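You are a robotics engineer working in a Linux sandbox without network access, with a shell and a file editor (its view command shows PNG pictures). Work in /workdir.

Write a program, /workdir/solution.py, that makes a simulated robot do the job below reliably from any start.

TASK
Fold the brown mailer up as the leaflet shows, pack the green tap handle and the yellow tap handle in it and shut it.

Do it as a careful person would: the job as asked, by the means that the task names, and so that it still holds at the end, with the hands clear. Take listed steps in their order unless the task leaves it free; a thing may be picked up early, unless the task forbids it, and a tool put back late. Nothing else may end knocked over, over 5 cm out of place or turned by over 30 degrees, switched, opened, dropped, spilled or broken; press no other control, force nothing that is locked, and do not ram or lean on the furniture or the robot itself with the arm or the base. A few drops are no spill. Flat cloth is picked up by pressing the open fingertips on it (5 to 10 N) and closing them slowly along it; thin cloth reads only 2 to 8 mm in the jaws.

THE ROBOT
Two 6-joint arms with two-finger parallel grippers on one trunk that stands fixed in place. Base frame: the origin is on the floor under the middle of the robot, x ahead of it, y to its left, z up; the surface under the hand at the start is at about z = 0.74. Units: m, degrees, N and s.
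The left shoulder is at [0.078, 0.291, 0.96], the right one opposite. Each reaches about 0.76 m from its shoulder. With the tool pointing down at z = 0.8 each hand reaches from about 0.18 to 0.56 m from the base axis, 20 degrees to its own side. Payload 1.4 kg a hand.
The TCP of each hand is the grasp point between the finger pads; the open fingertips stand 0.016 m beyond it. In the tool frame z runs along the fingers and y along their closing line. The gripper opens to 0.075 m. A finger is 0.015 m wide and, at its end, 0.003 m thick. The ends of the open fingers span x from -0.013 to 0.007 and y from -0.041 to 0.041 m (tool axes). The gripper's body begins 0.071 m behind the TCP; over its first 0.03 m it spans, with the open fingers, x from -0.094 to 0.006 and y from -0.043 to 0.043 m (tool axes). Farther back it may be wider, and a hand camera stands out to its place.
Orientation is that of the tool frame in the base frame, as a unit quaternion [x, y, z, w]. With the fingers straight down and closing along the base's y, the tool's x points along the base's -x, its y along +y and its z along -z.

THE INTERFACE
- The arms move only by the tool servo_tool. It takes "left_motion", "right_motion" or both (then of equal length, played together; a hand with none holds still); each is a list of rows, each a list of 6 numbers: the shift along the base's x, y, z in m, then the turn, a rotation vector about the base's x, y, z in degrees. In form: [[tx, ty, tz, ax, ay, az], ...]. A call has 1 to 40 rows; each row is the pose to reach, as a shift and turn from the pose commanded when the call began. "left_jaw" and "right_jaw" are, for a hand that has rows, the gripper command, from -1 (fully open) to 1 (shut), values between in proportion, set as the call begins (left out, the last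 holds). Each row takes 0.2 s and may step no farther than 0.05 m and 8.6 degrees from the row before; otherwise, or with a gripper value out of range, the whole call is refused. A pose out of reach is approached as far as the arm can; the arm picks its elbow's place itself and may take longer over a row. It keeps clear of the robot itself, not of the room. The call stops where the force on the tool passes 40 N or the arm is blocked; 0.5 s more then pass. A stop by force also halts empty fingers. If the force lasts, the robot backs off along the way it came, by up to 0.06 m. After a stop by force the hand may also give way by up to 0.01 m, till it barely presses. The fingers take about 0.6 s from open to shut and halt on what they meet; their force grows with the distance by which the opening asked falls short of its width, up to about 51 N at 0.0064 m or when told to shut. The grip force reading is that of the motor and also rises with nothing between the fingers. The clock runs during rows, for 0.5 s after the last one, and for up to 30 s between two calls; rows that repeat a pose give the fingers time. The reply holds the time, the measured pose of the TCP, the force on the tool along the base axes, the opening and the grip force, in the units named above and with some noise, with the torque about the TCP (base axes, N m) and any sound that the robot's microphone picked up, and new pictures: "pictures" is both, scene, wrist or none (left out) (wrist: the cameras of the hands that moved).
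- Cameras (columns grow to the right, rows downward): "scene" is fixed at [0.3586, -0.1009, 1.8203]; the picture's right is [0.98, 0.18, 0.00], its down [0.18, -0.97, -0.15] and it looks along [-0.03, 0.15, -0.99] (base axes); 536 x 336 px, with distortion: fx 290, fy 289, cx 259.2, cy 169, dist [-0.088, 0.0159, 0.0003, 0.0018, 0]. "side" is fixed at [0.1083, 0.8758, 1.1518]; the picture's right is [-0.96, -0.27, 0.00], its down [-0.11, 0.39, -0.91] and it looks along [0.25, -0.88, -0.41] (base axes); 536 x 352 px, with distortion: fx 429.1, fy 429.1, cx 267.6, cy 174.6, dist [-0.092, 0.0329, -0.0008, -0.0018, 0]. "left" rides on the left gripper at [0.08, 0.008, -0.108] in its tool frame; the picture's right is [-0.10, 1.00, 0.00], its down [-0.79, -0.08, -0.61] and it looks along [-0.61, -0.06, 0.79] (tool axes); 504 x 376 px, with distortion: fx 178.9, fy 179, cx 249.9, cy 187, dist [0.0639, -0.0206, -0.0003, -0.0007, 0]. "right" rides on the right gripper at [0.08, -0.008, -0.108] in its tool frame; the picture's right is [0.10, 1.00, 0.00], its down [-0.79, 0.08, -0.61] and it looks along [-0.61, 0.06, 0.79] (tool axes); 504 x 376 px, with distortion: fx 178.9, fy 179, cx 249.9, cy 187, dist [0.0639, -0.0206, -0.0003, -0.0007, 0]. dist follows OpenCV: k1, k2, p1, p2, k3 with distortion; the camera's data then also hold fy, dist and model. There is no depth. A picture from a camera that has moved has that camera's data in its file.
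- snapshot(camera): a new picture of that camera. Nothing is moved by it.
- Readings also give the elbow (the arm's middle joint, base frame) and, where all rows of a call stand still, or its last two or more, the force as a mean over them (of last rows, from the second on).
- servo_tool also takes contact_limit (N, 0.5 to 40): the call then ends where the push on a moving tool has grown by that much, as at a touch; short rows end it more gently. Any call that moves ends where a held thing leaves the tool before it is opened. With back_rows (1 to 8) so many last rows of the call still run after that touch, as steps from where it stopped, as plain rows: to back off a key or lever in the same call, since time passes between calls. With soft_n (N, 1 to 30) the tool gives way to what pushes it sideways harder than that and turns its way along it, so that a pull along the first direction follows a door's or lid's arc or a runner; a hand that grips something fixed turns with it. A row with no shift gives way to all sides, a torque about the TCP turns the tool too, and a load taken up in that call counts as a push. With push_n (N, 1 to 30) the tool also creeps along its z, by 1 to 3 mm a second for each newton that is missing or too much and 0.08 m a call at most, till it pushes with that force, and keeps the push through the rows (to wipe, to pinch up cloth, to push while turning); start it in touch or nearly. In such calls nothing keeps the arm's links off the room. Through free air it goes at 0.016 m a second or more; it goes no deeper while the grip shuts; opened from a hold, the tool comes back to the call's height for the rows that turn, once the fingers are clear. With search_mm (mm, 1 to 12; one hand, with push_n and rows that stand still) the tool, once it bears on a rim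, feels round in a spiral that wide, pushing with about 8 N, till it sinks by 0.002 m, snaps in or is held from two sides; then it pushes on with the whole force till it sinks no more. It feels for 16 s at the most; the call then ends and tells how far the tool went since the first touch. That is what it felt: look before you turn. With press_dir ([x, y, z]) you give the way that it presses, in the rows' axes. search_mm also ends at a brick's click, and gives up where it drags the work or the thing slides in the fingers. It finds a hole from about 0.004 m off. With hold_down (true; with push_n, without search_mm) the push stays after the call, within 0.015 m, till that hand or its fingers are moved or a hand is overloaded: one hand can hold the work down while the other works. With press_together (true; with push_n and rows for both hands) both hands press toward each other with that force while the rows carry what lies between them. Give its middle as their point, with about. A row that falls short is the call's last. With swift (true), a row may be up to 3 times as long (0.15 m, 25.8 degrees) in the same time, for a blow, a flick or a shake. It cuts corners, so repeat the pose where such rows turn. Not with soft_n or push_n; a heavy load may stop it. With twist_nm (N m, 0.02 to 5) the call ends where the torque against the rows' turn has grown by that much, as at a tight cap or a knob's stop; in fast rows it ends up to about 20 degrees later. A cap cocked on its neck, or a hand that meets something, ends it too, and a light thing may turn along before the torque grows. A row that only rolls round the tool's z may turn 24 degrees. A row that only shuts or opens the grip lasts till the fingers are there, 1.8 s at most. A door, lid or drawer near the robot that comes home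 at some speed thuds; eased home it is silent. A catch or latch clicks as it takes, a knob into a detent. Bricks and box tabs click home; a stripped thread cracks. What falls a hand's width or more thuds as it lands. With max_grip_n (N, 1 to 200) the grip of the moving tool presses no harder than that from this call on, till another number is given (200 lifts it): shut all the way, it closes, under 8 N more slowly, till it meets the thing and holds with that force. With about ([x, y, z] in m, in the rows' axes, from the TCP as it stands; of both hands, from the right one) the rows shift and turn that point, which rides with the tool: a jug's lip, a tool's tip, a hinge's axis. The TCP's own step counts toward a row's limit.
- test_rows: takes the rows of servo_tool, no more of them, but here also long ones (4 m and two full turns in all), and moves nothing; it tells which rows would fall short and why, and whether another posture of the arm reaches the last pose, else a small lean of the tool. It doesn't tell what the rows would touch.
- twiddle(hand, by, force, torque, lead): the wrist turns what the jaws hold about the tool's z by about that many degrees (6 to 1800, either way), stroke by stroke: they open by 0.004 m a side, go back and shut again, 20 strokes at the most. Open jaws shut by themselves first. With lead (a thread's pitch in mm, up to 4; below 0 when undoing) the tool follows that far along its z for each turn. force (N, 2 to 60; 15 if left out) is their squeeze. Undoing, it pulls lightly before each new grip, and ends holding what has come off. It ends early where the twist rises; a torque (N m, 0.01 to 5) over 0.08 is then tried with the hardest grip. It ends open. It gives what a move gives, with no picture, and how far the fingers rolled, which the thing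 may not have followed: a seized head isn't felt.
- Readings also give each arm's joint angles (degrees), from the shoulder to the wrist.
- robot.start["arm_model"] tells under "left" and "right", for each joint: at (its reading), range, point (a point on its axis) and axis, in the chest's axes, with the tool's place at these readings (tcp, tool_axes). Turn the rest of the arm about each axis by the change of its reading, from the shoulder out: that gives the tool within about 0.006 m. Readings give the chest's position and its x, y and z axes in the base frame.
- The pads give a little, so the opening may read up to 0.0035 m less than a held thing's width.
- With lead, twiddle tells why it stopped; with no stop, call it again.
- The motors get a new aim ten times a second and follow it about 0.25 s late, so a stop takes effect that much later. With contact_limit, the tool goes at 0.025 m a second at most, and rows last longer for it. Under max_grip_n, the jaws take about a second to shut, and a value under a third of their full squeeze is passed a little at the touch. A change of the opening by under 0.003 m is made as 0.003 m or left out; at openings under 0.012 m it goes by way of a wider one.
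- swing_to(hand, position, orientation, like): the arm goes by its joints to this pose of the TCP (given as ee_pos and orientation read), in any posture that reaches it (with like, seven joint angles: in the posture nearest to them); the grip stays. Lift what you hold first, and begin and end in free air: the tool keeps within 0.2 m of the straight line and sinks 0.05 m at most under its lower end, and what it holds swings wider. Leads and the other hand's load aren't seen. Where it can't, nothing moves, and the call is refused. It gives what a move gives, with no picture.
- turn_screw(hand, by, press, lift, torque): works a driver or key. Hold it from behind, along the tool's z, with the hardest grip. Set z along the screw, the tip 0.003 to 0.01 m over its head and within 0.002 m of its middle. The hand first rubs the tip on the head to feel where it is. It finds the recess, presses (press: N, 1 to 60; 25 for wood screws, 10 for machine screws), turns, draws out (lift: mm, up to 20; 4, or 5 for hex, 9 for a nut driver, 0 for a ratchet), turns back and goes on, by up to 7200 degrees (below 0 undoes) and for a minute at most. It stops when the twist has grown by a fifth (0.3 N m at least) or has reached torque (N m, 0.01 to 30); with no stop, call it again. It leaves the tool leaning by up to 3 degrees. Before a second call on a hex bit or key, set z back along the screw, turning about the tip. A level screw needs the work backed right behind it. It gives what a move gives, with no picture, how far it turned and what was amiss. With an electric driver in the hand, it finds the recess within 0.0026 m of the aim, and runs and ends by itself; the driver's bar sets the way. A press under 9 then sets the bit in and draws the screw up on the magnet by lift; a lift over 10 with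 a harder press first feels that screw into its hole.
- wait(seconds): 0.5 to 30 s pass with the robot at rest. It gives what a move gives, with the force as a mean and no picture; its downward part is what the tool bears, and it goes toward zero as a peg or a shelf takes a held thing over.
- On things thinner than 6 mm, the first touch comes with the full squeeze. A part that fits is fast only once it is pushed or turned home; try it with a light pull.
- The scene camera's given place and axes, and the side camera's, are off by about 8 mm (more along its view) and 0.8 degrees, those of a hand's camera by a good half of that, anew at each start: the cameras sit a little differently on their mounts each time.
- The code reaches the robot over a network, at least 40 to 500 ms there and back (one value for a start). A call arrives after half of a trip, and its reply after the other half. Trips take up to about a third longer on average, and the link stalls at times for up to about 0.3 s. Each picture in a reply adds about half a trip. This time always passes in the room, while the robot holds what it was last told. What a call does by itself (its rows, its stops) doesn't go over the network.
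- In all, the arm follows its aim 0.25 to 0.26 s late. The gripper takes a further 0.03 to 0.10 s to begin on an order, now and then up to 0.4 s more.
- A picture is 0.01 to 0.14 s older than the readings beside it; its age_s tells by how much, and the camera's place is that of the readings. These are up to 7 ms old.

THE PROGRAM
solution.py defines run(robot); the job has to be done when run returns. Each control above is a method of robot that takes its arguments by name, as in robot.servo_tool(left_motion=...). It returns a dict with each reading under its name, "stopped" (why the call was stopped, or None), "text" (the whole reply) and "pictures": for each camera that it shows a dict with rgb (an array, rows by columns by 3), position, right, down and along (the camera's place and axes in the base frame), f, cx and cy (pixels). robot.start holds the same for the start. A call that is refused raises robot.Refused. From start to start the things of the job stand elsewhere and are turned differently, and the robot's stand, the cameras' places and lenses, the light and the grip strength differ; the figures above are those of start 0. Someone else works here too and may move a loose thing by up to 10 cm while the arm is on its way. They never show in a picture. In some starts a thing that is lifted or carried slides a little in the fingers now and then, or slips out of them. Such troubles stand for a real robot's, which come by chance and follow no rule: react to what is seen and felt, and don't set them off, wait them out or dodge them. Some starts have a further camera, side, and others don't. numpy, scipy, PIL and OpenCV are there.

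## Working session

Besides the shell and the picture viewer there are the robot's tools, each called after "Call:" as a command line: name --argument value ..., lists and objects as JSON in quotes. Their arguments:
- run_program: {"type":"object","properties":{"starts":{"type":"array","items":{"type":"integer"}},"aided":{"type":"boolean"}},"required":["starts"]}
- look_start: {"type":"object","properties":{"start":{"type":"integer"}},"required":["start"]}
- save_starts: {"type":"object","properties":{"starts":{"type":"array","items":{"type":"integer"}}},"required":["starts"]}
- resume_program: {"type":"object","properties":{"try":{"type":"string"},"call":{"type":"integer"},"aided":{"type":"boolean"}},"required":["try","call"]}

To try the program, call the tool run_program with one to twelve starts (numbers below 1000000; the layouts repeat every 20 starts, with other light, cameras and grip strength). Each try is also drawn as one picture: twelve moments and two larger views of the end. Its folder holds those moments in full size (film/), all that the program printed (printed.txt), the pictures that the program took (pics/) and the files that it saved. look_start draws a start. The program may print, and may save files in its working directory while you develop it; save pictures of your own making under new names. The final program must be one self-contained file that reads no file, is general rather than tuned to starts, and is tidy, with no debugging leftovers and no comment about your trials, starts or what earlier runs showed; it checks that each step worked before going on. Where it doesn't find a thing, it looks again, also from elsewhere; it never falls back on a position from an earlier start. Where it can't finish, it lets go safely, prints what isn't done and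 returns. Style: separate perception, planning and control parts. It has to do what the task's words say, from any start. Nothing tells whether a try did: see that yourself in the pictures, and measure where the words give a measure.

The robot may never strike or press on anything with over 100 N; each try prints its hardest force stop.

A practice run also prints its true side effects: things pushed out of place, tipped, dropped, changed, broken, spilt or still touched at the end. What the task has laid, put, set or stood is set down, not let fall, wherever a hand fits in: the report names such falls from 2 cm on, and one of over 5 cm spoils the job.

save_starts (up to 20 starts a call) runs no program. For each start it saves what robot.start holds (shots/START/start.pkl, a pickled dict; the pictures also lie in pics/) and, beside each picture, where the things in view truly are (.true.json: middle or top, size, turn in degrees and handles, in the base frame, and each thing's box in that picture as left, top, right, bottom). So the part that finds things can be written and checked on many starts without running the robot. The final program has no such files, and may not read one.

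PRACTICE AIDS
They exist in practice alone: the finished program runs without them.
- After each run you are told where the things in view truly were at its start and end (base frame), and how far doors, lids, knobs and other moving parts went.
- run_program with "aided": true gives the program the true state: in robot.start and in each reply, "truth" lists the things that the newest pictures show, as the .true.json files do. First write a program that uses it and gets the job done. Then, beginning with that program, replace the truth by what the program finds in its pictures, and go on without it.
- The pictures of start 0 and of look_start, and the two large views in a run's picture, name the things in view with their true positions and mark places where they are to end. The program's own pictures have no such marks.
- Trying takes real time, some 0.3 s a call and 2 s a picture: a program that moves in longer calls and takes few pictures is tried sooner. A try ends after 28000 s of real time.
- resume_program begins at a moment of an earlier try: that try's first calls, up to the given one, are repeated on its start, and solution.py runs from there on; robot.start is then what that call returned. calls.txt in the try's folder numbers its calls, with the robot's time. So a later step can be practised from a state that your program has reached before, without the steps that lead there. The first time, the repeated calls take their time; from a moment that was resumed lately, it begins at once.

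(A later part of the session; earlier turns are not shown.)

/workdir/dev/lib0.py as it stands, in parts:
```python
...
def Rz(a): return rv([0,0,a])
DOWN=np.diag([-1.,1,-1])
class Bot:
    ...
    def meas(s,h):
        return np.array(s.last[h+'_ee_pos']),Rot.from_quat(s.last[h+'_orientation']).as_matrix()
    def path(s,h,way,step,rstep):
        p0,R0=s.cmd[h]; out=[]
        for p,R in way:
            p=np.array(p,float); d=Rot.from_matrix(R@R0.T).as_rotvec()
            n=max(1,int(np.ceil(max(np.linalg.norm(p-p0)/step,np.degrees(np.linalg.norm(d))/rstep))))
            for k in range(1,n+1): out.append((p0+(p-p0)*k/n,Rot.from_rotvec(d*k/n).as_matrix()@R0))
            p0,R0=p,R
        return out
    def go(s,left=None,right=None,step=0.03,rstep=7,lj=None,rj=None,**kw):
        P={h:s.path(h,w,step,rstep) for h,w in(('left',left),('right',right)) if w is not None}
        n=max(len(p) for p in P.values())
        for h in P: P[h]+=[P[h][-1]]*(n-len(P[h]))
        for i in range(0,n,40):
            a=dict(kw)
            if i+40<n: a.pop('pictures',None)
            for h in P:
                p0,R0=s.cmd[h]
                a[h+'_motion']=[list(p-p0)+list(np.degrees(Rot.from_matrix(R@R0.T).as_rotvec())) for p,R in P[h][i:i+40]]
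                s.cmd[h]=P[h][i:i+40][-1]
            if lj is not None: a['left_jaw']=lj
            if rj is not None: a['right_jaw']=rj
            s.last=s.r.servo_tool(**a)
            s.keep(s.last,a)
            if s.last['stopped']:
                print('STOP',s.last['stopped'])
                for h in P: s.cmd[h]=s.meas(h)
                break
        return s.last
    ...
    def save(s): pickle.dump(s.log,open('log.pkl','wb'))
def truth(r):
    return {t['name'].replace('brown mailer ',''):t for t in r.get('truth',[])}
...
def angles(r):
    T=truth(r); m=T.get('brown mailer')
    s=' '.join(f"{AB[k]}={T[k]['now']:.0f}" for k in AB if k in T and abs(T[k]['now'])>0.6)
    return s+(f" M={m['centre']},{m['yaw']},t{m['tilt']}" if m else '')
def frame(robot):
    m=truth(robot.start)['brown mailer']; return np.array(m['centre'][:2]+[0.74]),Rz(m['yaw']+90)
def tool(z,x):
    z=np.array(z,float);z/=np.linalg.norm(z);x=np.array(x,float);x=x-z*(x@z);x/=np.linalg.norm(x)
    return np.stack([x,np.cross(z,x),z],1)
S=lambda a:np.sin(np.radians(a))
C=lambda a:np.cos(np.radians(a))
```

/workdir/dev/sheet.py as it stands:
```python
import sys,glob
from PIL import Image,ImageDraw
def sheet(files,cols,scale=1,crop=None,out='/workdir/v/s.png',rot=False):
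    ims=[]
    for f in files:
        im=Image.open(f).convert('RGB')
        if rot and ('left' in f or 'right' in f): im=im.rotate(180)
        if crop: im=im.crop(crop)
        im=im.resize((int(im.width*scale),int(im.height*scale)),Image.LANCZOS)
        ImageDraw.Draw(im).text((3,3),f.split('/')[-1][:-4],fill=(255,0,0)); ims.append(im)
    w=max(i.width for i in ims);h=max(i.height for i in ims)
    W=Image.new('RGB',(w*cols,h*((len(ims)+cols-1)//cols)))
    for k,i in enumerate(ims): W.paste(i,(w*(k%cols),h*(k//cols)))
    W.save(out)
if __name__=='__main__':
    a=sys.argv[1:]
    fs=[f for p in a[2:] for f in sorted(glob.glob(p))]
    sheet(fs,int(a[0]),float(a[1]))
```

Call:
run_program --starts '[3]' --aided true

```text
start 3: the program ran to its end; ended at 35 s after 19 calls; force stops 0; side effects: none; picture: runs/005_start3/film.png
truly, at the start (base frame, m): brown mailer middle [0.368, 0.042, 0.741], turned -90.0 degrees; green tap handle middle [0.475, 0.423, 0.749], turned -91.0 degrees; brown mailer inside top [0.372, 0.042, 0.743], turned -90.0 degrees; yellow tap handle middle [0.566, -0.192, 0.749], turned -173.0 degrees; brown mailer left wall top middle [0.368, 0.21, 0.741], turned to -0.0 degrees (shut 90.0, open 0.0); brown mailer left outer wall middle [0.368, 0.176, 0.741], turned to -0.0 degrees (shut 90.0, open 0.0); brown mailer left inner wall middle [0.368, 0.243, 0.741], turned to -0.0 degrees (shut 90.0, open 0.0); brown mailer left front ear middle [0.287, 0.165, 0.741], turned to -0.0 degrees (shut 90.0, open 0.0); brown mailer left back ear middle [0.449, 0.165, 0.741], turned to 0.0 degrees (shut 90.0, open 0.0); brown mailer front wall middle [0.286, 0.042, 0.741], turned to 0.0 degrees (shut 90.0, open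 0.0); brown mailer back wall middle [0.45, 0.042, 0.741], turned to -0.0 degrees (shut 90.0, open 0.0); brown mailer left lid wing middle [0.53, 0.157, 0.741], turned to 0.0 degrees (shut 90.0, open 0.0); brown mailer lid middle [0.531, 0.043, 0.741], turned to -0.0 degrees (shut 90.0, open 0.0); brown mailer right front ear middle [0.288, -0.08, 0.741], turned to -0.0 degrees (shut 90.0, open 0.0); brown mailer right outer wall middle [0.368, -0.092, 0.741], turned to -0.0 degrees (shut 90.0, open 0.0); brown mailer right inner wall middle [0.368, -0.158, 0.741], turned to -0.0 degrees (shut 90.0, open 0.0)
truly, at the end (base frame, m): brown mailer middle [0.368, 0.038, 0.741], turned -89.0 degrees; green tap handle middle [0.475, 0.423, 0.749], turned -91.0 degrees; brown mailer inside top [0.372, 0.038, 0.743], turned -89.0 degrees; yellow tap handle middle [0.566, -0.192, 0.749], turned -173.0 degrees; brown mailer left inner wall middle [0.366, 0.239, 0.742], turned to -0.0 degrees (shut 90.0, open 0.0); brown mailer left wall top middle [0.366, 0.206, 0.742], turned to -0.0 degrees (shut 90.0, open 0.0); brown mailer left outer wall middle [0.366, 0.172, 0.742], turned to 0.0 degrees (shut 90.0, open 0.0); brown mailer left back ear middle [0.447, 0.161, 0.742], turned to 0.0 degrees (shut 90.0, open 0.0); brown mailer left front ear middle [0.286, 0.159, 0.742], turned to 0.0 degrees (shut 90.0, open 0.0); brown mailer right outer wall middle [0.37, -0.096, 0.742], turned to 0.0 degrees (shut 90.0, open 0.0); brown mailer front wall middle [0.286, 0.037, 0.741], turned to 0.0 degrees (shut 90.0, open 0.0); brown mailer left lid wing middle [0.529, 0.154, 0.742], turned to 0.0 degrees (shut 90.0, open 0.0); brown mailer back wall middle [0.45, 0.039, 0.741],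 turned to 0.0 degrees (shut 90.0, open 0.0); brown mailer right front ear middle [0.289, -0.085, 0.742], turned to 0.0 degrees (shut 90.0, open 0.0); brown mailer right back ear middle [0.45, -0.083, 0.742], turned to 0.0 degrees (shut 90.0, open 0.0); brown mailer right wall top middle [0.37, -0.13, 0.742], turned to -0.0 degrees (shut 90.0, open 0.0)
truly, parts that move: brown mailer left wall top turns from 90 (shut) to 0 (open) degrees: -0 at the start, -0 to -0 on the way, -0 at the end; brown mailer left outer wall turns from 90 (shut) to 0 (open) degrees: -0 at the start, -0 to -0 on the way, 0 at the end; brown mailer left inner wall turns from 90 (shut) to 0 (open) degrees: -0 at the start, -0 to -0 on the way, -0 at the end; brown mailer left front ear turns from 90 (shut) to 0 (open) degrees: -0 at the start, -0 to -0 on the way, 0 at the end; brown mailer left back ear turns from 90 (shut) to 0 (open) degrees: 0 at the start, 0 to 0 on the way, 0 at the end; brown mailer front wall turns from 90 (shut) to 0 (open) degrees: 0 at the start, 0 to 0 on the way, 0 at the end; brown mailer back wall turns from 90 (shut) to 0 (open) degrees: -0 at the start, -0 to -0 on the way, 0 at the end; brown mailer left lid wing turns from 90 (shut) to 0 (open) degrees: 0 at the start, 0 to 0 on the way, 0 at the end
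[[-1.     0.     0.   ]
 [ 0.     0.643 -0.766]
 [ 0.    -0.766 -0.643]]
above right [ -0.3 -47.4 202.9] F [-5.9, -4.5, -2.2] w 0.0  M=[0.368, 0.042, 0.741],-90.0,t0
above left [  1.3 256.4  36.6] F [1.2, 0.0, 1.5] w 0.075  M=[0.368, 0.042, 0.741],-90.0,t0
15 right [ -0.7 -47.4 188.9] F [3.3, 3.0, 2.9] w 0.0  M=[0.368, 0.042, 0.741],-90.0,t0
15 left [  3.2 257.2  22.2] F [1.1, -0.3, 2.3] w 0.075  M=[0.368, 0.042, 0.741],-90.0,t0
10 right [ -0.9 -47.2 181.9] F [2.9, 2.8, 1.8] w 0.0  M=[0.368, 0.042, 0.741],-90.0,t0
10 left [  3.6 257.1  17. ] F [-0.1, 0.0, 1.7] w 0.075  M=[0.368, 0.042, 0.741],-90.0,t0
5 right [ -0.8 -47.  176.5] F [3.8, 2.7, 1.5] w 0.0  M=[0.368, 0.042, 0.741],-90.0,t0
5 left [  3.7 257.4  11.8] F [0.3, 0.0, 2.3] w 0.075  M=[0.368, 0.042, 0.741],-90.0,t0
0 right [ -1.2 -47.2 170.4] F [3.6, 2.9, 2.3] w 0.0  M=[0.368, 0.042, 0.741],-90.0,t0
0 left [  3.4 257.5   6.7] F [0.5, -0.7, 2.1] w 0.075  M=[0.368, 0.042, 0.741],-90.0,t0
-5 right [ -1.3 -47.1 164.4] F [3.1, 3.8, 2.0] w 0.0  M=[0.368, 0.042, 0.741],-90.0,t0
-5 left [  3.3 257.4   3.7] F [-1.2, 0.9, 4.1] w 0.0748  M=[0.368, 0.042, 0.741],-90.0,t0
-10 right [ -0.4 -46.9 160.1] F [3.2, 1.9, 2.2] w 0.0  M=[0.368, 0.042, 0.741],-90.0,t0
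-10 left [  3.3 257.4   3.8] F [-0.4, 0.1, 5.2] w 0.0748  M=[0.368, 0.042, 0.741],-90.0,t0
245 left [  3.9 255.3   3.7] F [3.3, 8.0, 6.0] w 0.0748  M=[0.368, 0.042, 0.741],-90.0,t0
235 left [  4.1 253.7   3.5] F [2.8, 9.1, 5.6] w 0.0748  M=[0.368, 0.042, 0.741],-90.0,t0
230 left [  5.1 249.7   3.3] F [2.0, 5.5, 2.0] w 0.0748  M=[0.368, 0.042, 0.741],-90.0,t0
225 left [  6.2 245.8   3.3] F [2.6, 10.3, 6.7] w 0.0748  M=[0.368, 0.042, 0.741],-90.0,t0
220 left [  7.2 241.7   3.3] F [3.4, 10.3, 8.4] w 0.0748  M=[0.368, 0.042, 0.741],-90.0,t0
2 left [  6.6 236.2   3.6] F [3.4, 6.5, 2.8] w 0.075  M=[0.368, 0.042, 0.741],-90.0,t0
4 left [  2.5 226.6   4.1] F [2.3, 1.7, -0.9] w 0.075  M=[0.368, 0.039, 0.742],-89.0,t0
7 left [  1.8 226.1   4.4] F [2.3, 3.0, -1.5] w 0.075  M=[0.368, 0.038, 0.741],-89.0,t0
10 left [  1.3 224.9   9.5] F [2.5, 2.7, -1.8] w 0.075  M=[0.368, 0.038, 0.741],-89.0,t0
15 left [  2.7 222.4  20.1] F [2.6, 2.1, -1.2] w 0.075  M=[0.368, 0.038, 0.741],-89.0,t0
25 left [  3.  214.7  39.7] F [3.3, 1.0, -1.2] w 0.075  M=[0.368, 0.038, 0.741],-89.0,t0
```

```bash
cd /workdir; python3 -c "
import pickle
L=pickle.load(open('runs/005_start3/log.pkl','rb'))
for r in L[:3]: print(r['text'][:900]); print(r['stopped'],len(r['args']['right_motion']));print()
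"; ls runs/005_start3/pics | tr '\n' ' '; python3 dev/sheet.py 3 1.2 'runs/005_start3/pics/00[2]_scene.png' 'runs/005_start3/pics/01[0-9]_left.png' | head
```

```text
time_s: 3.1
left_ee_pos: [0.3654, 0.2845, 0.9283]
left_orientation: [0.001, 0.911, -0.412, -0.001]
left_wrist_force: [-4.6, -3.5, -0.5]
left_moment: [0.11, 0.0, 0.02]
left_gripper_width: 0.075
left_grasp_force: 0.1
left_joint angles: [-17.3, 29.9, 0.0, 92.6, 76.4, 44.3, -25.5]
left_elbow: [0.205, 0.3449, 1.1889]
right_ee_pos: [0.3675, -0.1603, 0.9563]
right_orientation: [-0.013, 1.0, 0.003, 0.007]
right_wrist_force: [-5.2, -2.1, -1.7]
right_moment: [-0.01, -0.04, 0.07]
right_gripper_width: 0.0
right_grasp_force: 35.6
right_joint angles: [21.8, 22.9, 0.0, 82.3, 74.0, 90.0, 20.3]
right_elbow: [0.1738, -0.2539, 1.2031]
left joints allow a turn about the tool's z of: [90.0, -150.0]
right joints allow a turn about the tool's z of: [100.0, -140.0]
chest position: [0.0, 0.0002, 0.9599]
chest axes: [[1.0, 0.0, 0.0], [0.0, 1.0, 0.0], [0.0, 0.0, 1.0]]
None 11

time_s: 5.2
left_ee_pos: [0.3694, 0.2859, 0.8154]
left_orientation: [0.002, 0.91, -0.415, -0.003]
left_wrist_force: [1.2, 0.0, 1.5]
left_moment: [0.02, 0.09, 0.01]
left_gripper_width: 0.075
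left_grasp_force: 0.0
left_joint angles: [-17.4, 43.1, 0.0, 99.7, 56.7, 44.1, -25.9]
left_elbow: [0.2509, 0.3598, 1.1531]
right_ee_pos: [0.3674, -0.0057, 0.9589]
right_orientation: [-0.01, 1.0, 0.01, 0.009]
right_wrist_force: [-5.9, -4.5, -2.2]
right_moment: [0.06, -0.03, 0.05]
right_gripper_width: 0.0
right_grasp_force: 35.6
right_joint angles: [39.9, 44.9, 0.0, 46.8, 86.9, 89.8, 38.9]
right_elbow: [0.218, -0.1679, 1.147]
right hand out of reach, approached as far as the arm can: row 6 (row 6: joint 4 at its end (1 is at the shoulder); short by 0.019 m and 0.0 degrees)
left joints allow a turn about the tool's z of: [90.0, -150.0]
right joints allow a turn about the tool's z of: [70.0, 0.0]
chest pos
None 13

time_s: 7.5
left_ee_pos: [0.371, 0.2866, 0.801]
left_orientation: [0.003, 0.91, -0.414, 0.0]
left_wrist_force: [1.1, -0.3, 2.3]
left_mean force: [-0.09, -0.11, 1.92]
left_moment: [0.03, 0.09, -0.01]
left_gripper_width: 0.075
left_grasp_force: 0.1
left_joint angles: [-17.4, 45.1, 0.0, 99.8, 54.3, 44.1, -26.0]
left_elbow: [0.257, 0.362, 1.146]
right_ee_pos: [0.3672, -0.0056, 0.9449]
right_orientation: [-0.006, 1.0, 0.006, 0.004]
right_wrist_force: [3.3, 3.0, 2.9]
right_mean force: [2.05, 1.35, 1.87]
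right_moment: [-0.02, 0.07, 0.02]
right_gripper_width: 0.0
right_grasp_force: 35.3
right_joint angles: [39.9, 44.8, 0.0, 50.3, 84.2, 89.8, 39.2]
right_elbow: [0.218, -0.1679, 1.147]
left joints allow a turn about the tool's z of: [90.0, -150.0]
right joints allow a turn about the tool's z of: [70.0, -160.0]
chest position: [0.0, 0.0002, 0.9599]
chest axes: [[1.0, 0.0, 0.0], [0.0, 1.0, 0.0], [0.
None 3

000_left.json 000_left.png 000_right.json 000_right.png 000_scene.json 000_scene.png 000_side.json 000_side.png 002_left.json 002_left.png 002_right.json 002_right.png 002_scene.json 002_scene.png 012_left.json 012_left.png 012_scene.json 012_scene.png 015_left.json 015_left.png 015_scene.json 015_scene.png 016_left.json 016_left.png 016_scene.json 016_scene.png 017_left.json 017_left.png 017_scene.json 017_scene.png 018_left.json 018_left.png 018_scene.json 018_scene.png 019_left.json 019_left.png 019_scene.json 019_scene.png 020_left.json 020_left.png 020_scene.json 020_scene.png 021_left.json 021_left.png 021_scene.json 021_scene.png 
```

View /workdir/v/s.png

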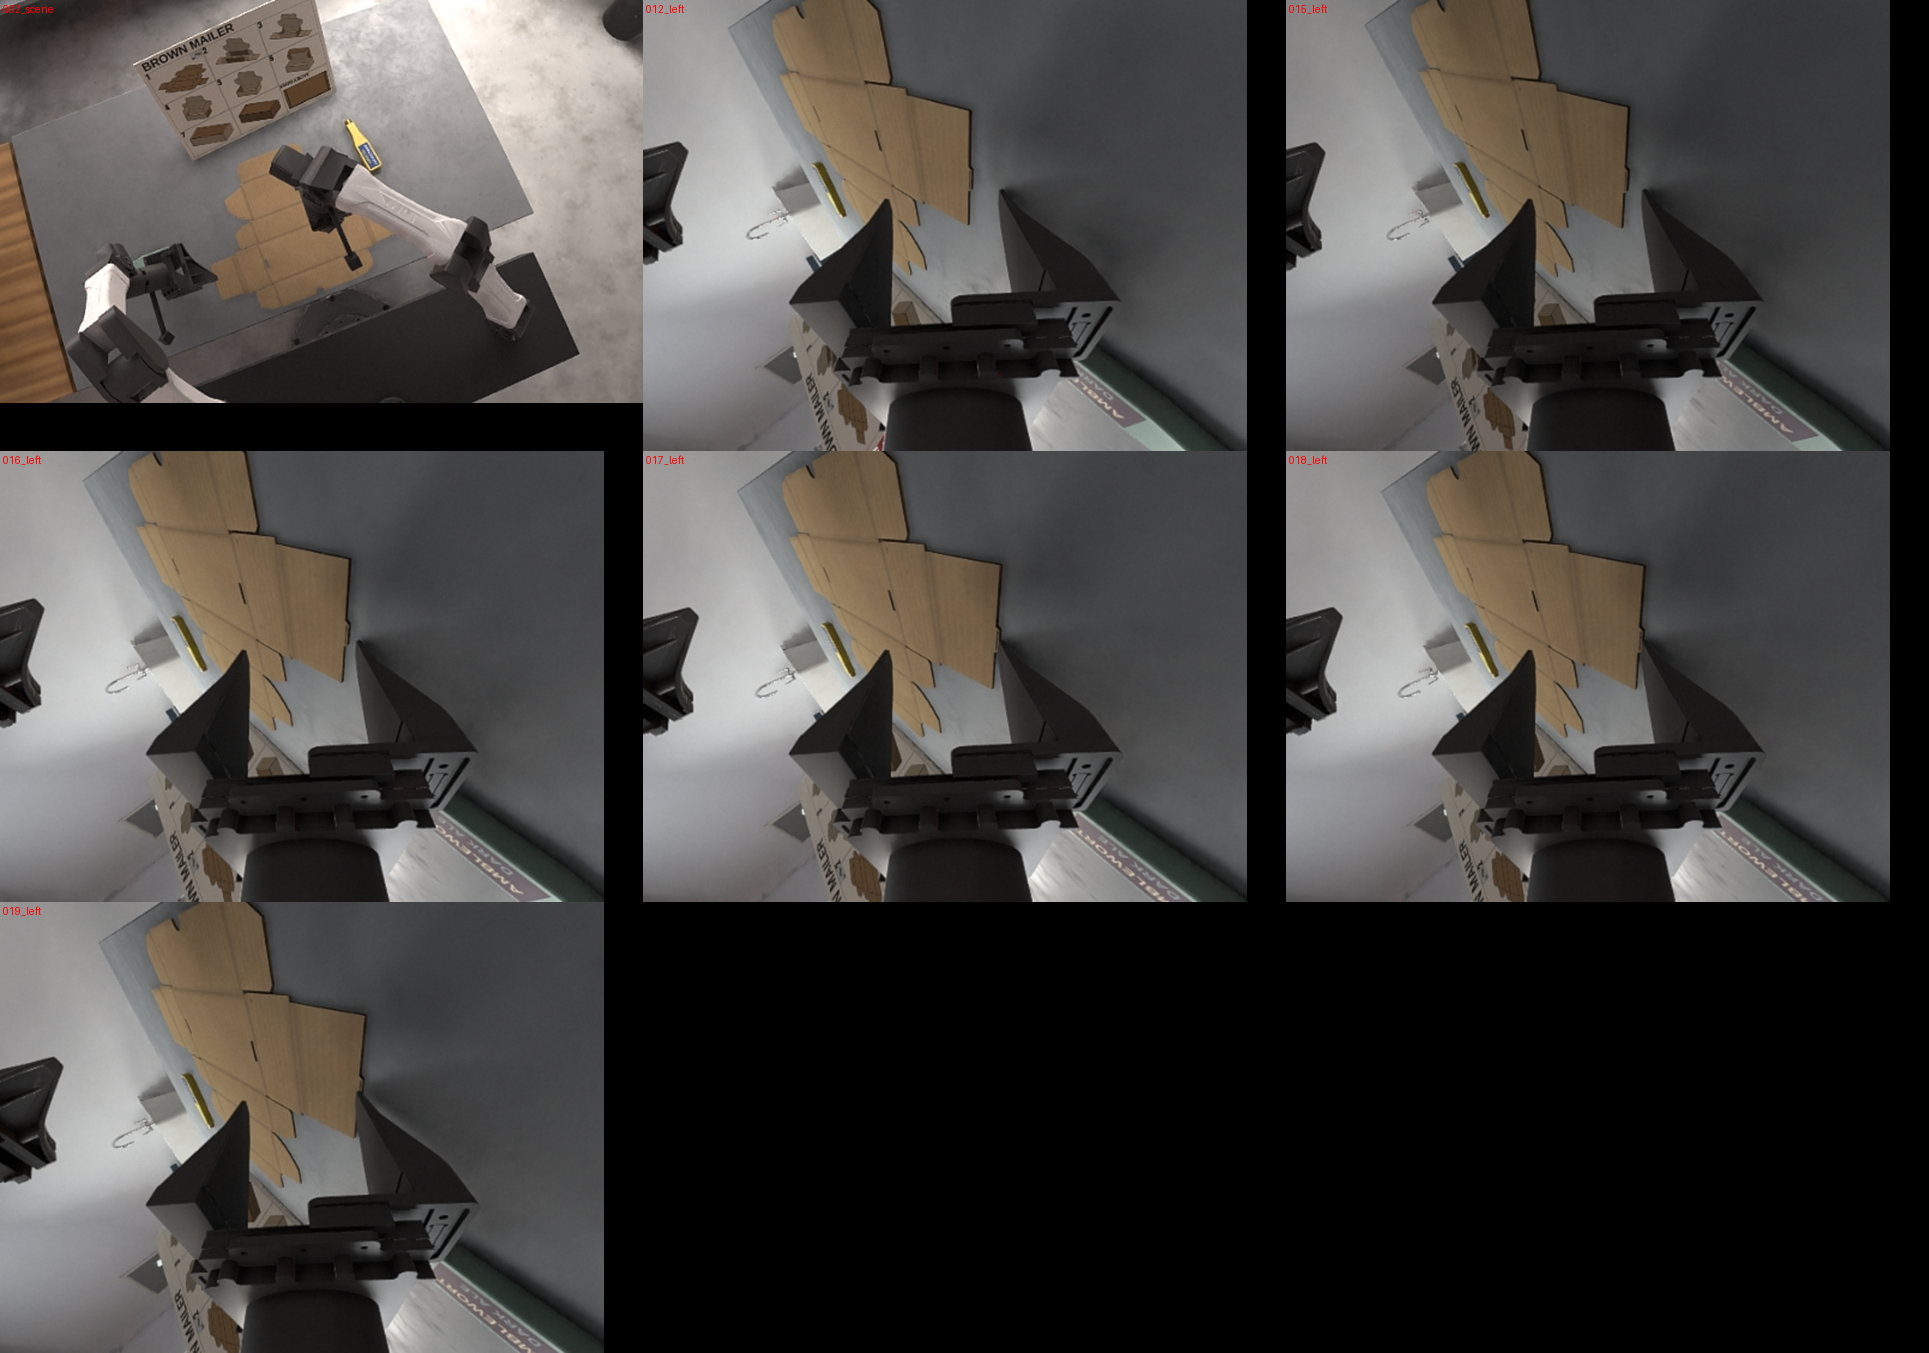

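```bash
cd /workdir; python3 - <<'E'
s=open('dev/lib0.py').read()
s=s.replace("""            if s.last['stopped']:""","""            if 'out of reach' in s.last['text']: print('REACH',[l for l in s.last['text'].split('\\n') if 'reach' in l])
            if s.last['stopped']:""")
open('dev/lib0.py','w').write(s)
E
cat > dev/e2.py <<'E'
def run(robot):
    b=Bot(robot); c,M=frame(robot)
    def P(p,R,pt=(0,0,16)): return (c+M@np.array(p)/1000-M@R@np.array(pt)/1000,M@R)
    def rep(tag,h,pt=(0,0,16)):
        p,R=b.meas(h); r=b.last
        print(tag,h[0],np.round(M.T@(p+R@np.array(pt)/1000-c)*1000,1),'F',r[h+'_wrist_force'],angles(r))
    R=tool([0,-S(50),-C(50)],[-1,0,0]); pt=(0,37.5,16)
    D=Rz(30)@DOWN
    b.go(left=[P([0,255,150],R,pt)],right=[P([0,-200,120],D)],rj=1)
    b.go(left=[P([0,250,30],R,pt)],right=[P([0,0,100],D),P([0,0,30],D)]); rep('above','right');rep('above','left',pt)
    for z in(10,0,-10,-20):
        b.go(right=[P([0,0,z],D)]*3,left=[P([0,250,max(z,-4)],R,pt)]*3); rep(z,'right')
    rep(z,'left',pt)
    b.go(left=[P([0,250,1],R,pt)]*2)
    for v in(235,225,215):
        b.go(left=[P([0,v,1],R,pt)]*2,pictures='wrist' if v in(215,) else 'none');rep(v,'left',pt)
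    for a in(3,6,9,12,16,25):
        b.go(left=[P([0,103.5+112*C(a),112*S(a)],R,pt)]*2,pictures='wrist');rep(a,'left',pt)
    b.save()
E
cat dev/lib0.py dev/e2.py > solution.py
```

```text
(no output)
```

Call:
run_program --starts '[3]' --aided true

```text
start 3: the program ran to its end; ended at 29 s after 16 calls; force stops 0; side effects: handle box is still touched; picture: runs/006_start3/film.png
truly, at the start (base frame, m): brown mailer middle [0.368, 0.042, 0.741], turned -90.0 degrees; green tap handle middle [0.475, 0.423, 0.749], turned -91.0 degrees; brown mailer inside top [0.372, 0.042, 0.743], turned -90.0 degrees; yellow tap handle middle [0.566, -0.192, 0.749], turned -173.0 degrees; brown mailer left wall top middle [0.368, 0.21, 0.741], turned to -0.0 degrees (shut 90.0, open 0.0); brown mailer left outer wall middle [0.368, 0.176, 0.741], turned to -0.0 degrees (shut 90.0, open 0.0); brown mailer left inner wall middle [0.368, 0.243, 0.741], turned to -0.0 degrees (shut 90.0, open 0.0); brown mailer left front ear middle [0.287, 0.165, 0.741], turned to -0.0 degrees (shut 90.0, open 0.0); brown mailer left back ear middle [0.449, 0.165, 0.741], turned to 0.0 degrees (shut 90.0, open 0.0); brown mailer front wall middle [0.286, 0.042, 0.741], turned to 0.0 degrees (shut 90.0, open 0.0); brown mailer back wall middle [0.45, 0.042, 0.741], turned to -0.0 degrees (shut 90.0, open 0.0); brown mailer left lid wing middle [0.53, 0.157, 0.741], turned to 0.0 degrees (shut 90.0, open 0.0); brown mailer lid middle [0.531, 0.043, 0.741], turned to -0.0 degrees (shut 90.0, open 0.0); brown mailer right front ear middle [0.288, -0.08, 0.741], turned to -0.0 degrees (shut 90.0, open 0.0); brown mailer right outer wall middle [0.368, -0.092,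 0.741], turned to -0.0 degrees (shut 90.0, open 0.0); brown mailer right inner wall middle [0.368, -0.158, 0.741], turned to -0.0 degrees (shut 90.0, open 0.0)
truly, at the end (base frame, m): brown mailer middle [0.368, 0.042, 0.741], turned -90.0 degrees; green tap handle middle [0.475, 0.423, 0.749], turned -91.0 degrees; brown mailer inside top [0.372, 0.042, 0.743], turned -90.0 degrees; yellow tap handle middle [0.566, -0.192, 0.749], turned -173.0 degrees; brown mailer left inner wall middle [0.368, 0.243, 0.742], turned to -0.0 degrees (shut 90.0, open 0.0); brown mailer back wall middle [0.45, 0.042, 0.741], turned to 0.0 degrees (shut 90.0, open 0.0); brown mailer left wall top middle [0.368, 0.21, 0.742], turned to -0.0 degrees (shut 90.0, open 0.0); brown mailer front wall middle [0.286, 0.042, 0.741], turned to 0.0 degrees (shut 90.0, open 0.0); brown mailer left outer wall middle [0.368, 0.176, 0.742], turned to 0.0 degrees (shut 90.0, open 0.0); brown mailer right outer wall middle [0.368, -0.092, 0.741], turned to 0.0 degrees (shut 90.0, open 0.0); brown mailer left back ear middle [0.448, 0.165, 0.742], turned to 0.0 degrees (shut 90.0, open 0.0); brown mailer left front ear middle [0.287, 0.164, 0.742], turned to 0.0 degrees (shut 90.0, open 0.0); brown mailer right back ear middle [0.449, -0.08, 0.741], turned to 0.0 degrees (shut 90.0, open 0.0); brown mailer right front ear middle [0.288, -0.081, 0.742], turned to 0.0 degrees (shut 90.0, open 0.0); brown mailer lid middle [0.531, 0.042, 0.741], turned to -0.0 degrees (shut 90.0, open 0.0); brown mailer right wall top middle [0.368, -0.126, 0.742], turned to -0.0 degrees (shut 90.0, open 0.0)
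truly, parts that move: brown mailer left wall top turns from 90 (shut) to 0 (open) degrees: -0 at the start, -0 to -0 on the way, -0 at the end; brown mailer left outer wall turns from 90 (shut) to 0 (open) degrees: -0 at the start, -0 to -0 on the way, 0 at the end; brown mailer left inner wall turns from 90 (shut) to 0 (open) degrees: -0 at the start, -0 to -0 on the way, -0 at the end; brown mailer left front ear turns from 90 (shut) to 0 (open) degrees: -0 at the start, -0 to -0 on the way, 0 at the end; brown mailer left back ear turns from 90 (shut) to 0 (open) degrees: 0 at the start, 0 to 0 on the way, 0 at the end; brown mailer front wall turns from 90 (shut) to 0 (open) degrees: 0 at the start, 0 to 0 on the way, 0 at the end; brown mailer back wall turns from 90 (shut) to 0 (open) degrees: -0 at the start, -0 to -0 on the way, 0 at the end; brown mailer left lid wing turns from 90 (shut) to 0 (open) degrees: 0 at the start, 0 to 0 on the way, 0 at the end
above r [-0.3 -0.4 43.1] F [0.0, 0.6, 1.5]  M=[0.368, 0.042, 0.741],-90.0,t0
above l [  1.5 254.8  37.2] F [0.6, 0.7, 1.6]  M=[0.368, 0.042, 0.741],-90.0,t0
10 r [ 3.9  3.6 24. ] F [0.0, 0.0, 1.0]  M=[0.368, 0.042, 0.741],-90.0,t0
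0 r [ 5.   4.9 14.5] F [0.1, 0.3, 2.3]  M=[0.368, 0.042, 0.741],-90.0,t0
-10 r [5.  5.4 5. ] F [1.0, 0.0, 2.2]  M=[0.368, 0.042, 0.741],-90.0,t0
-20 r [4.9 5.3 4.3] F [-1.7, -2.2, 6.2]  M=[0.368, 0.042, 0.741],-90.0,t0
-20 l [  3.6 255.2   3.7] F [-0.1, 1.0, 4.3]  M=[0.368, 0.042, 0.741],-90.0,t0
235 l [  4.1 250.2   3.9] F [2.1, 6.7, 5.3]  M=[0.368, 0.042, 0.741],-90.0,t0
225 l [  5.9 241.5   3.8] F [3.4, 8.9, 6.0]  M=[0.368, 0.042, 0.741],-90.0,t0
215 l [  7.4 231.2   3.6] F [3.2, 5.2, 3.3]  M=[0.368, 0.042, 0.741],-90.0,t0
3 l [  6.4 229.6   3.6] F [2.2, 5.5, 3.0]  M=[0.368, 0.042, 0.741],-90.0,t0
6 l [  6.1 229.4   3.9] F [3.0, 6.7, -0.2]  M=[0.368, 0.042, 0.741],-90.0,t0
9 l [  5.5 228.1   6.3] F [3.2, 5.6, -3.1]  M=[0.368, 0.042, 0.741],-90.0,t0
12 l [  1.3 219.6  12.3] F [3.6, 1.6, -1.7]  M=[0.368, 0.042, 0.741],-90.0,t0
16 l [  2.4 218.4  20.4] F [3.2, 3.0, -2.5]  M=[0.368, 0.042, 0.741],-90.0,t0
25 l [  3.5 212.1  39.1] F [3.4, 2.0, -2.2]  M=[0.368, 0.042, 0.741],-90.0,t0
```

```bash
cd /workdir; python3 -c "
import sys,glob;sys.path.insert(0,'dev')
from sheet import sheet
sheet(sorted(glob.glob('runs/006_start3/pics/0[1-9]*_left.png')),4,3,crop=(200,70,350,220))"
```

```text
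(no output)
```

View /workdir/v/s.png

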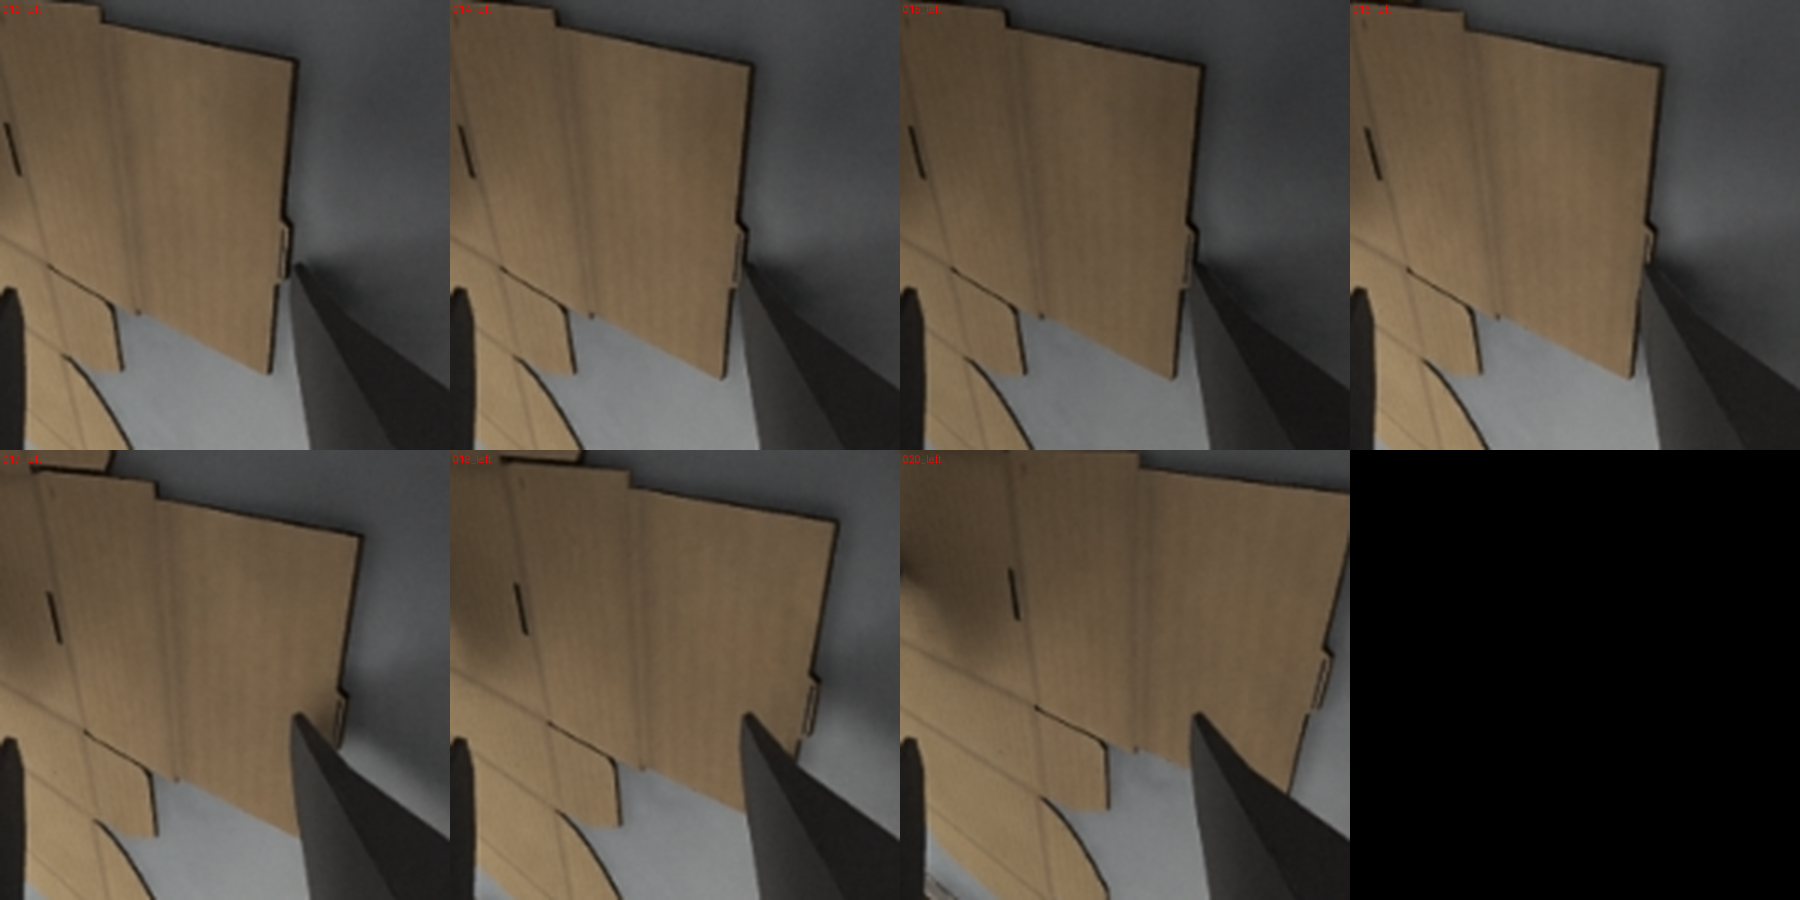

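```bash
cd /workdir; cat > dev/e2.py <<'E'
def run(robot):
    b=Bot(robot); c,M=frame(robot)
    def P(p,R,pt=(0,0,16)): return (c+M@np.array(p)/1000-M@R@np.array(pt)/1000,M@R)
    def rep(tag,h,pt=(0,0,16)):
        p,R=b.meas(h); r=b.last
        print(tag,h[0],np.round(M.T@(p+R@np.array(pt)/1000-c)*1000,1),'F',r[h+'_wrist_force'],angles(r))
    R=tool([0,-S(15),-C(15)],[-1,0,0]); pt=(0,37.5,16)
    D=Rz(30)@DOWN
    b.go(left=[P([0,255,150],R,pt)],right=[P([0,-200,120],D)],rj=1)
    b.go(left=[P([-25,245,30],R,pt)],right=[P([0,0,100],D),P([0,0,30],D)]); rep('above','right');rep('above','left',pt)
    for z in(0,-30):
        b.go(right=[P([0,0,z],D)]*3,left=[P([-25,245,max(z,-6)],R,pt)]*3); rep(z,'right')
    rep(z,'left',pt)
    b.go(left=[P([-25,245,-1],R,pt)]*2)
    for v in(225,210):
        b.go(left=[P([-25,v,-1],R,pt)]*2,pictures='wrist' if v in(210,) else 'none');rep(v,'left',pt)
    for a in(3,6,9,12,16,25):
        b.go(left=[P([-25,103.5+107*C(a),107*S(a)],R,pt)]*2,pictures='wrist');rep(a,'left',pt)
    b.save()
E
cat dev/lib0.py dev/e2.py > solution.py
```

```text
(no output)
```

Call:
run_program --starts '[3]' --aided true

```text
start 3: the program ran to its end; ended at 24 s after 13 calls; force stops 0; side effects: handle box is still touched; picture: runs/007_start3/film.png
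truly, at the start (base frame, m): brown mailer middle [0.368, 0.042, 0.741], turned -90.0 degrees; green tap handle middle [0.475, 0.423, 0.749], turned -91.0 degrees; brown mailer inside top [0.372, 0.042, 0.743], turned -90.0 degrees; yellow tap handle middle [0.566, -0.192, 0.749], turned -173.0 degrees; brown mailer left wall top middle [0.368, 0.21, 0.741], turned to -0.0 degrees (shut 90.0, open 0.0); brown mailer left outer wall middle [0.368, 0.176, 0.741], turned to -0.0 degrees (shut 90.0, open 0.0); brown mailer left inner wall middle [0.368, 0.243, 0.741], turned to -0.0 degrees (shut 90.0, open 0.0); brown mailer left front ear middle [0.287, 0.165, 0.741], turned to -0.0 degrees (shut 90.0, open 0.0); brown mailer left back ear middle [0.449, 0.165, 0.741], turned to 0.0 degrees (shut 90.0, open 0.0); brown mailer front wall middle [0.286, 0.042, 0.741], turned to 0.0 degrees (shut 90.0, open 0.0); brown mailer back wall middle [0.45, 0.042, 0.741], turned to -0.0 degrees (shut 90.0, open 0.0); brown mailer left lid wing middle [0.53, 0.157, 0.741], turned to 0.0 degrees (shut 90.0, open 0.0); brown mailer lid middle [0.531, 0.043, 0.741], turned to -0.0 degrees (shut 90.0, open 0.0); brown mailer right front ear middle [0.288, -0.08, 0.741], turned to -0.0 degrees (shut 90.0, open 0.0); brown mailer right outer wall middle [0.368, -0.092, 0.741], turned to -0.0 degrees (shut 90.0, open 0.0); brown mailer right inner wall middle [0.368, -0.158, 0.741], turned to -0.0 degrees (shut 90.0, open 0.0)
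truly, at the end (base frame, m): brown mailer middle [0.368, 0.042, 0.741], turned -90.0 degrees; green tap handle middle [0.475, 0.423, 0.749], turned -91.0 degrees; brown mailer inside top [0.372, 0.042, 0.743], turned -90.0 degrees; yellow tap handle middle [0.566, -0.192, 0.749], turned -173.0 degrees; brown mailer left wall top middle [0.368, 0.21, 0.742], turned to -0.0 degrees (shut 90.0, open 0.0); brown mailer left inner wall middle [0.368, 0.243, 0.742], turned to -0.0 degrees (shut 90.0, open 0.0); brown mailer left outer wall middle [0.368, 0.176, 0.741], turned to 0.0 degrees (shut 90.0, open 0.0); brown mailer back wall middle [0.45, 0.042, 0.741], turned to 0.0 degrees (shut 90.0, open 0.0); brown mailer front wall middle [0.286, 0.042, 0.741], turned to 0.0 degrees (shut 90.0, open 0.0); brown mailer left front ear middle [0.287, 0.165, 0.742], turned to 0.0 degrees (shut 90.0, open 0.0); brown mailer right outer wall middle [0.368, -0.092, 0.741], turned to 0.0 degrees (shut 90.0, open 0.0); brown mailer left back ear middle [0.449, 0.165, 0.742], turned to 0.0 degrees (shut 90.0, open 0.0); brown mailer right back ear middle [0.449, -0.08, 0.742], turned to 0.0 degrees (shut 90.0, open 0.0); brown mailer right front ear middle [0.288, -0.08, 0.742], turned to 0.0 degrees (shut 90.0, open 0.0); brown mailer lid middle [0.531, 0.042, 0.741], turned to -0.0 degrees (shut 90.0, open 0.0); brown mailer right wall top middle [0.368, -0.126, 0.742], turned to -0.0 degrees (shut 90.0, open 0.0)
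truly, parts that move: brown mailer left wall top turns from 90 (shut) to 0 (open) degrees: -0 at the start, -0 to -0 on the way, -0 at the end; brown mailer left outer wall turns from 90 (shut) to 0 (open) degrees: -0 at the start, -0 to -0 on the way, 0 at the end; brown mailer left inner wall turns from 90 (shut) to 0 (open) degrees: -0 at the start, -0 to -0 on the way, -0 at the end; brown mailer left front ear turns from 90 (shut) to 0 (open) degrees: -0 at the start, -0 to -0 on the way, 0 at the end; brown mailer left back ear turns from 90 (shut) to 0 (open) degrees: 0 at the start, 0 to 0 on the way, 0 at the end; brown mailer front wall turns from 90 (shut) to 0 (open) degrees: 0 at the start, 0 to 0 on the way, 0 at the end; brown mailer back wall turns from 90 (shut) to 0 (open) degrees: -0 at the start, -0 to -0 on the way, 0 at the end; brown mailer left lid wing turns from 90 (shut) to 0 (open) degrees: 0 at the start, 0 to 0 on the way, 0 at the end
above r [-0.4 -0.3 43.3] F [0.0, 0.7, 1.5]  M=[0.368, 0.042, 0.741],-90.0,t0
above l [-20.5 251.3  38.4] F [1.2, 1.4, 1.7]  M=[0.368, 0.042, 0.741],-90.0,t0
0 r [ 2.8  4.  13.7] F [0.8, 0.5, 1.4]  M=[0.368, 0.042, 0.741],-90.0,t0
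-30 r [4.  5.4 3.7] F [-1.7, -1.8, 10.1]  M=[0.368, 0.042, 0.741],-90.0,t0
-30 l [-18.9 250.4   1.5] F [-0.7, 0.9, 1.9]  M=[0.368, 0.042, 0.741],-90.0,t0
225 l [-22.7 229.6   1.9] F [1.4, 1.7, 1.1]  M=[0.368, 0.042, 0.741],-90.0,t0
210 l [-24.  228.5   1.8] F [0.5, 5.3, 0.7]  M=[0.368, 0.042, 0.741],-90.0,t0
3 l [-24.  228.5   1.9] F [0.4, 5.6, -1.0]  M=[0.368, 0.042, 0.741],-90.0,t0
6 l [-28.6 222.8   3.5] F [0.4, 0.5, -1.5]  M=[0.368, 0.042, 0.741],-90.0,t0
9 l [-30.4 216.    7.1] F [0.4, 0.2, -2.1]  M=[0.368, 0.042, 0.741],-90.0,t0
12 l [-31.7 215.1  12.3] F [-0.6, 1.7, -2.9]  M=[0.368, 0.042, 0.741],-90.0,t0
16 l [-30.8 213.3  20.3] F [-0.4, 1.1, -2.6]  M=[0.368, 0.042, 0.741],-90.0,t0
25 l [-28.7 207.8  35.8] F [-0.3, 0.7, -3.2]  M=[0.368, 0.042, 0.741],-90.0,t0
```

```bash
cd /workdir; cat > dev/e2.py <<'E'
def run(robot):
    b=Bot(robot); c,M=frame(robot)
    def P(p,R,pt=(0,0,16)): return (c+M@np.array(p)/1000-M@R@np.array(pt)/1000,M@R)
    def rep(tag,h,pt=(0,0,16)):
        p,R=b.meas(h); r=b.last; T=truth(r)
        print(tag,h[0],np.round(M.T@(p+R@np.array(pt)/1000-c)*1000,1),'F',r.get(h+'_mean force'),angles(r),T.get('left inner wall',{}).get('handles'))
    D=Rz(30)@DOWN;pt=(0,37.5,16)
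    R=tool([0,-S(5),-C(5)],[-1,0,0]); 
    b.go(left=[P([0,255,150],R,pt)],right=[P([0,-200,120],D)],rj=1)
    b.go(left=[P([0,245,30],R,pt)],right=[P([0,-215,30],D)])
    b.go(right=[P([0,-215,-30],D)]*3); rep(0,'right')
    for tilt in(5,25):
        R=tool([0,-S(tilt),-C(tilt)],[-1,0,0]); 
        b.go(left=[P([-25,245,30],R,pt)])
        b.go(left=[P([-25,245,-10],R,pt)]*3); rep(0,'left',pt)
        b.go(left=[P([-25,245,-3],R,pt)]*2)
        for v in(220,205):
            b.go(left=[P([-25,v,-3],R,pt)]*3,pictures='wrist' if v in(205,) else 'none');rep(v,'left',pt)
        for z in(0,3,5,7,9,11,14,20):
            b.go(left=[P([-25,205,z],R,pt)]*3,pictures='wrist');rep(z,'left',pt)
        b.go(left=[P([-25,205,40],R,pt)])
    b.save()
E
cat dev/lib0.py dev/e2.py > solution.py
```

```text
(no output)
```

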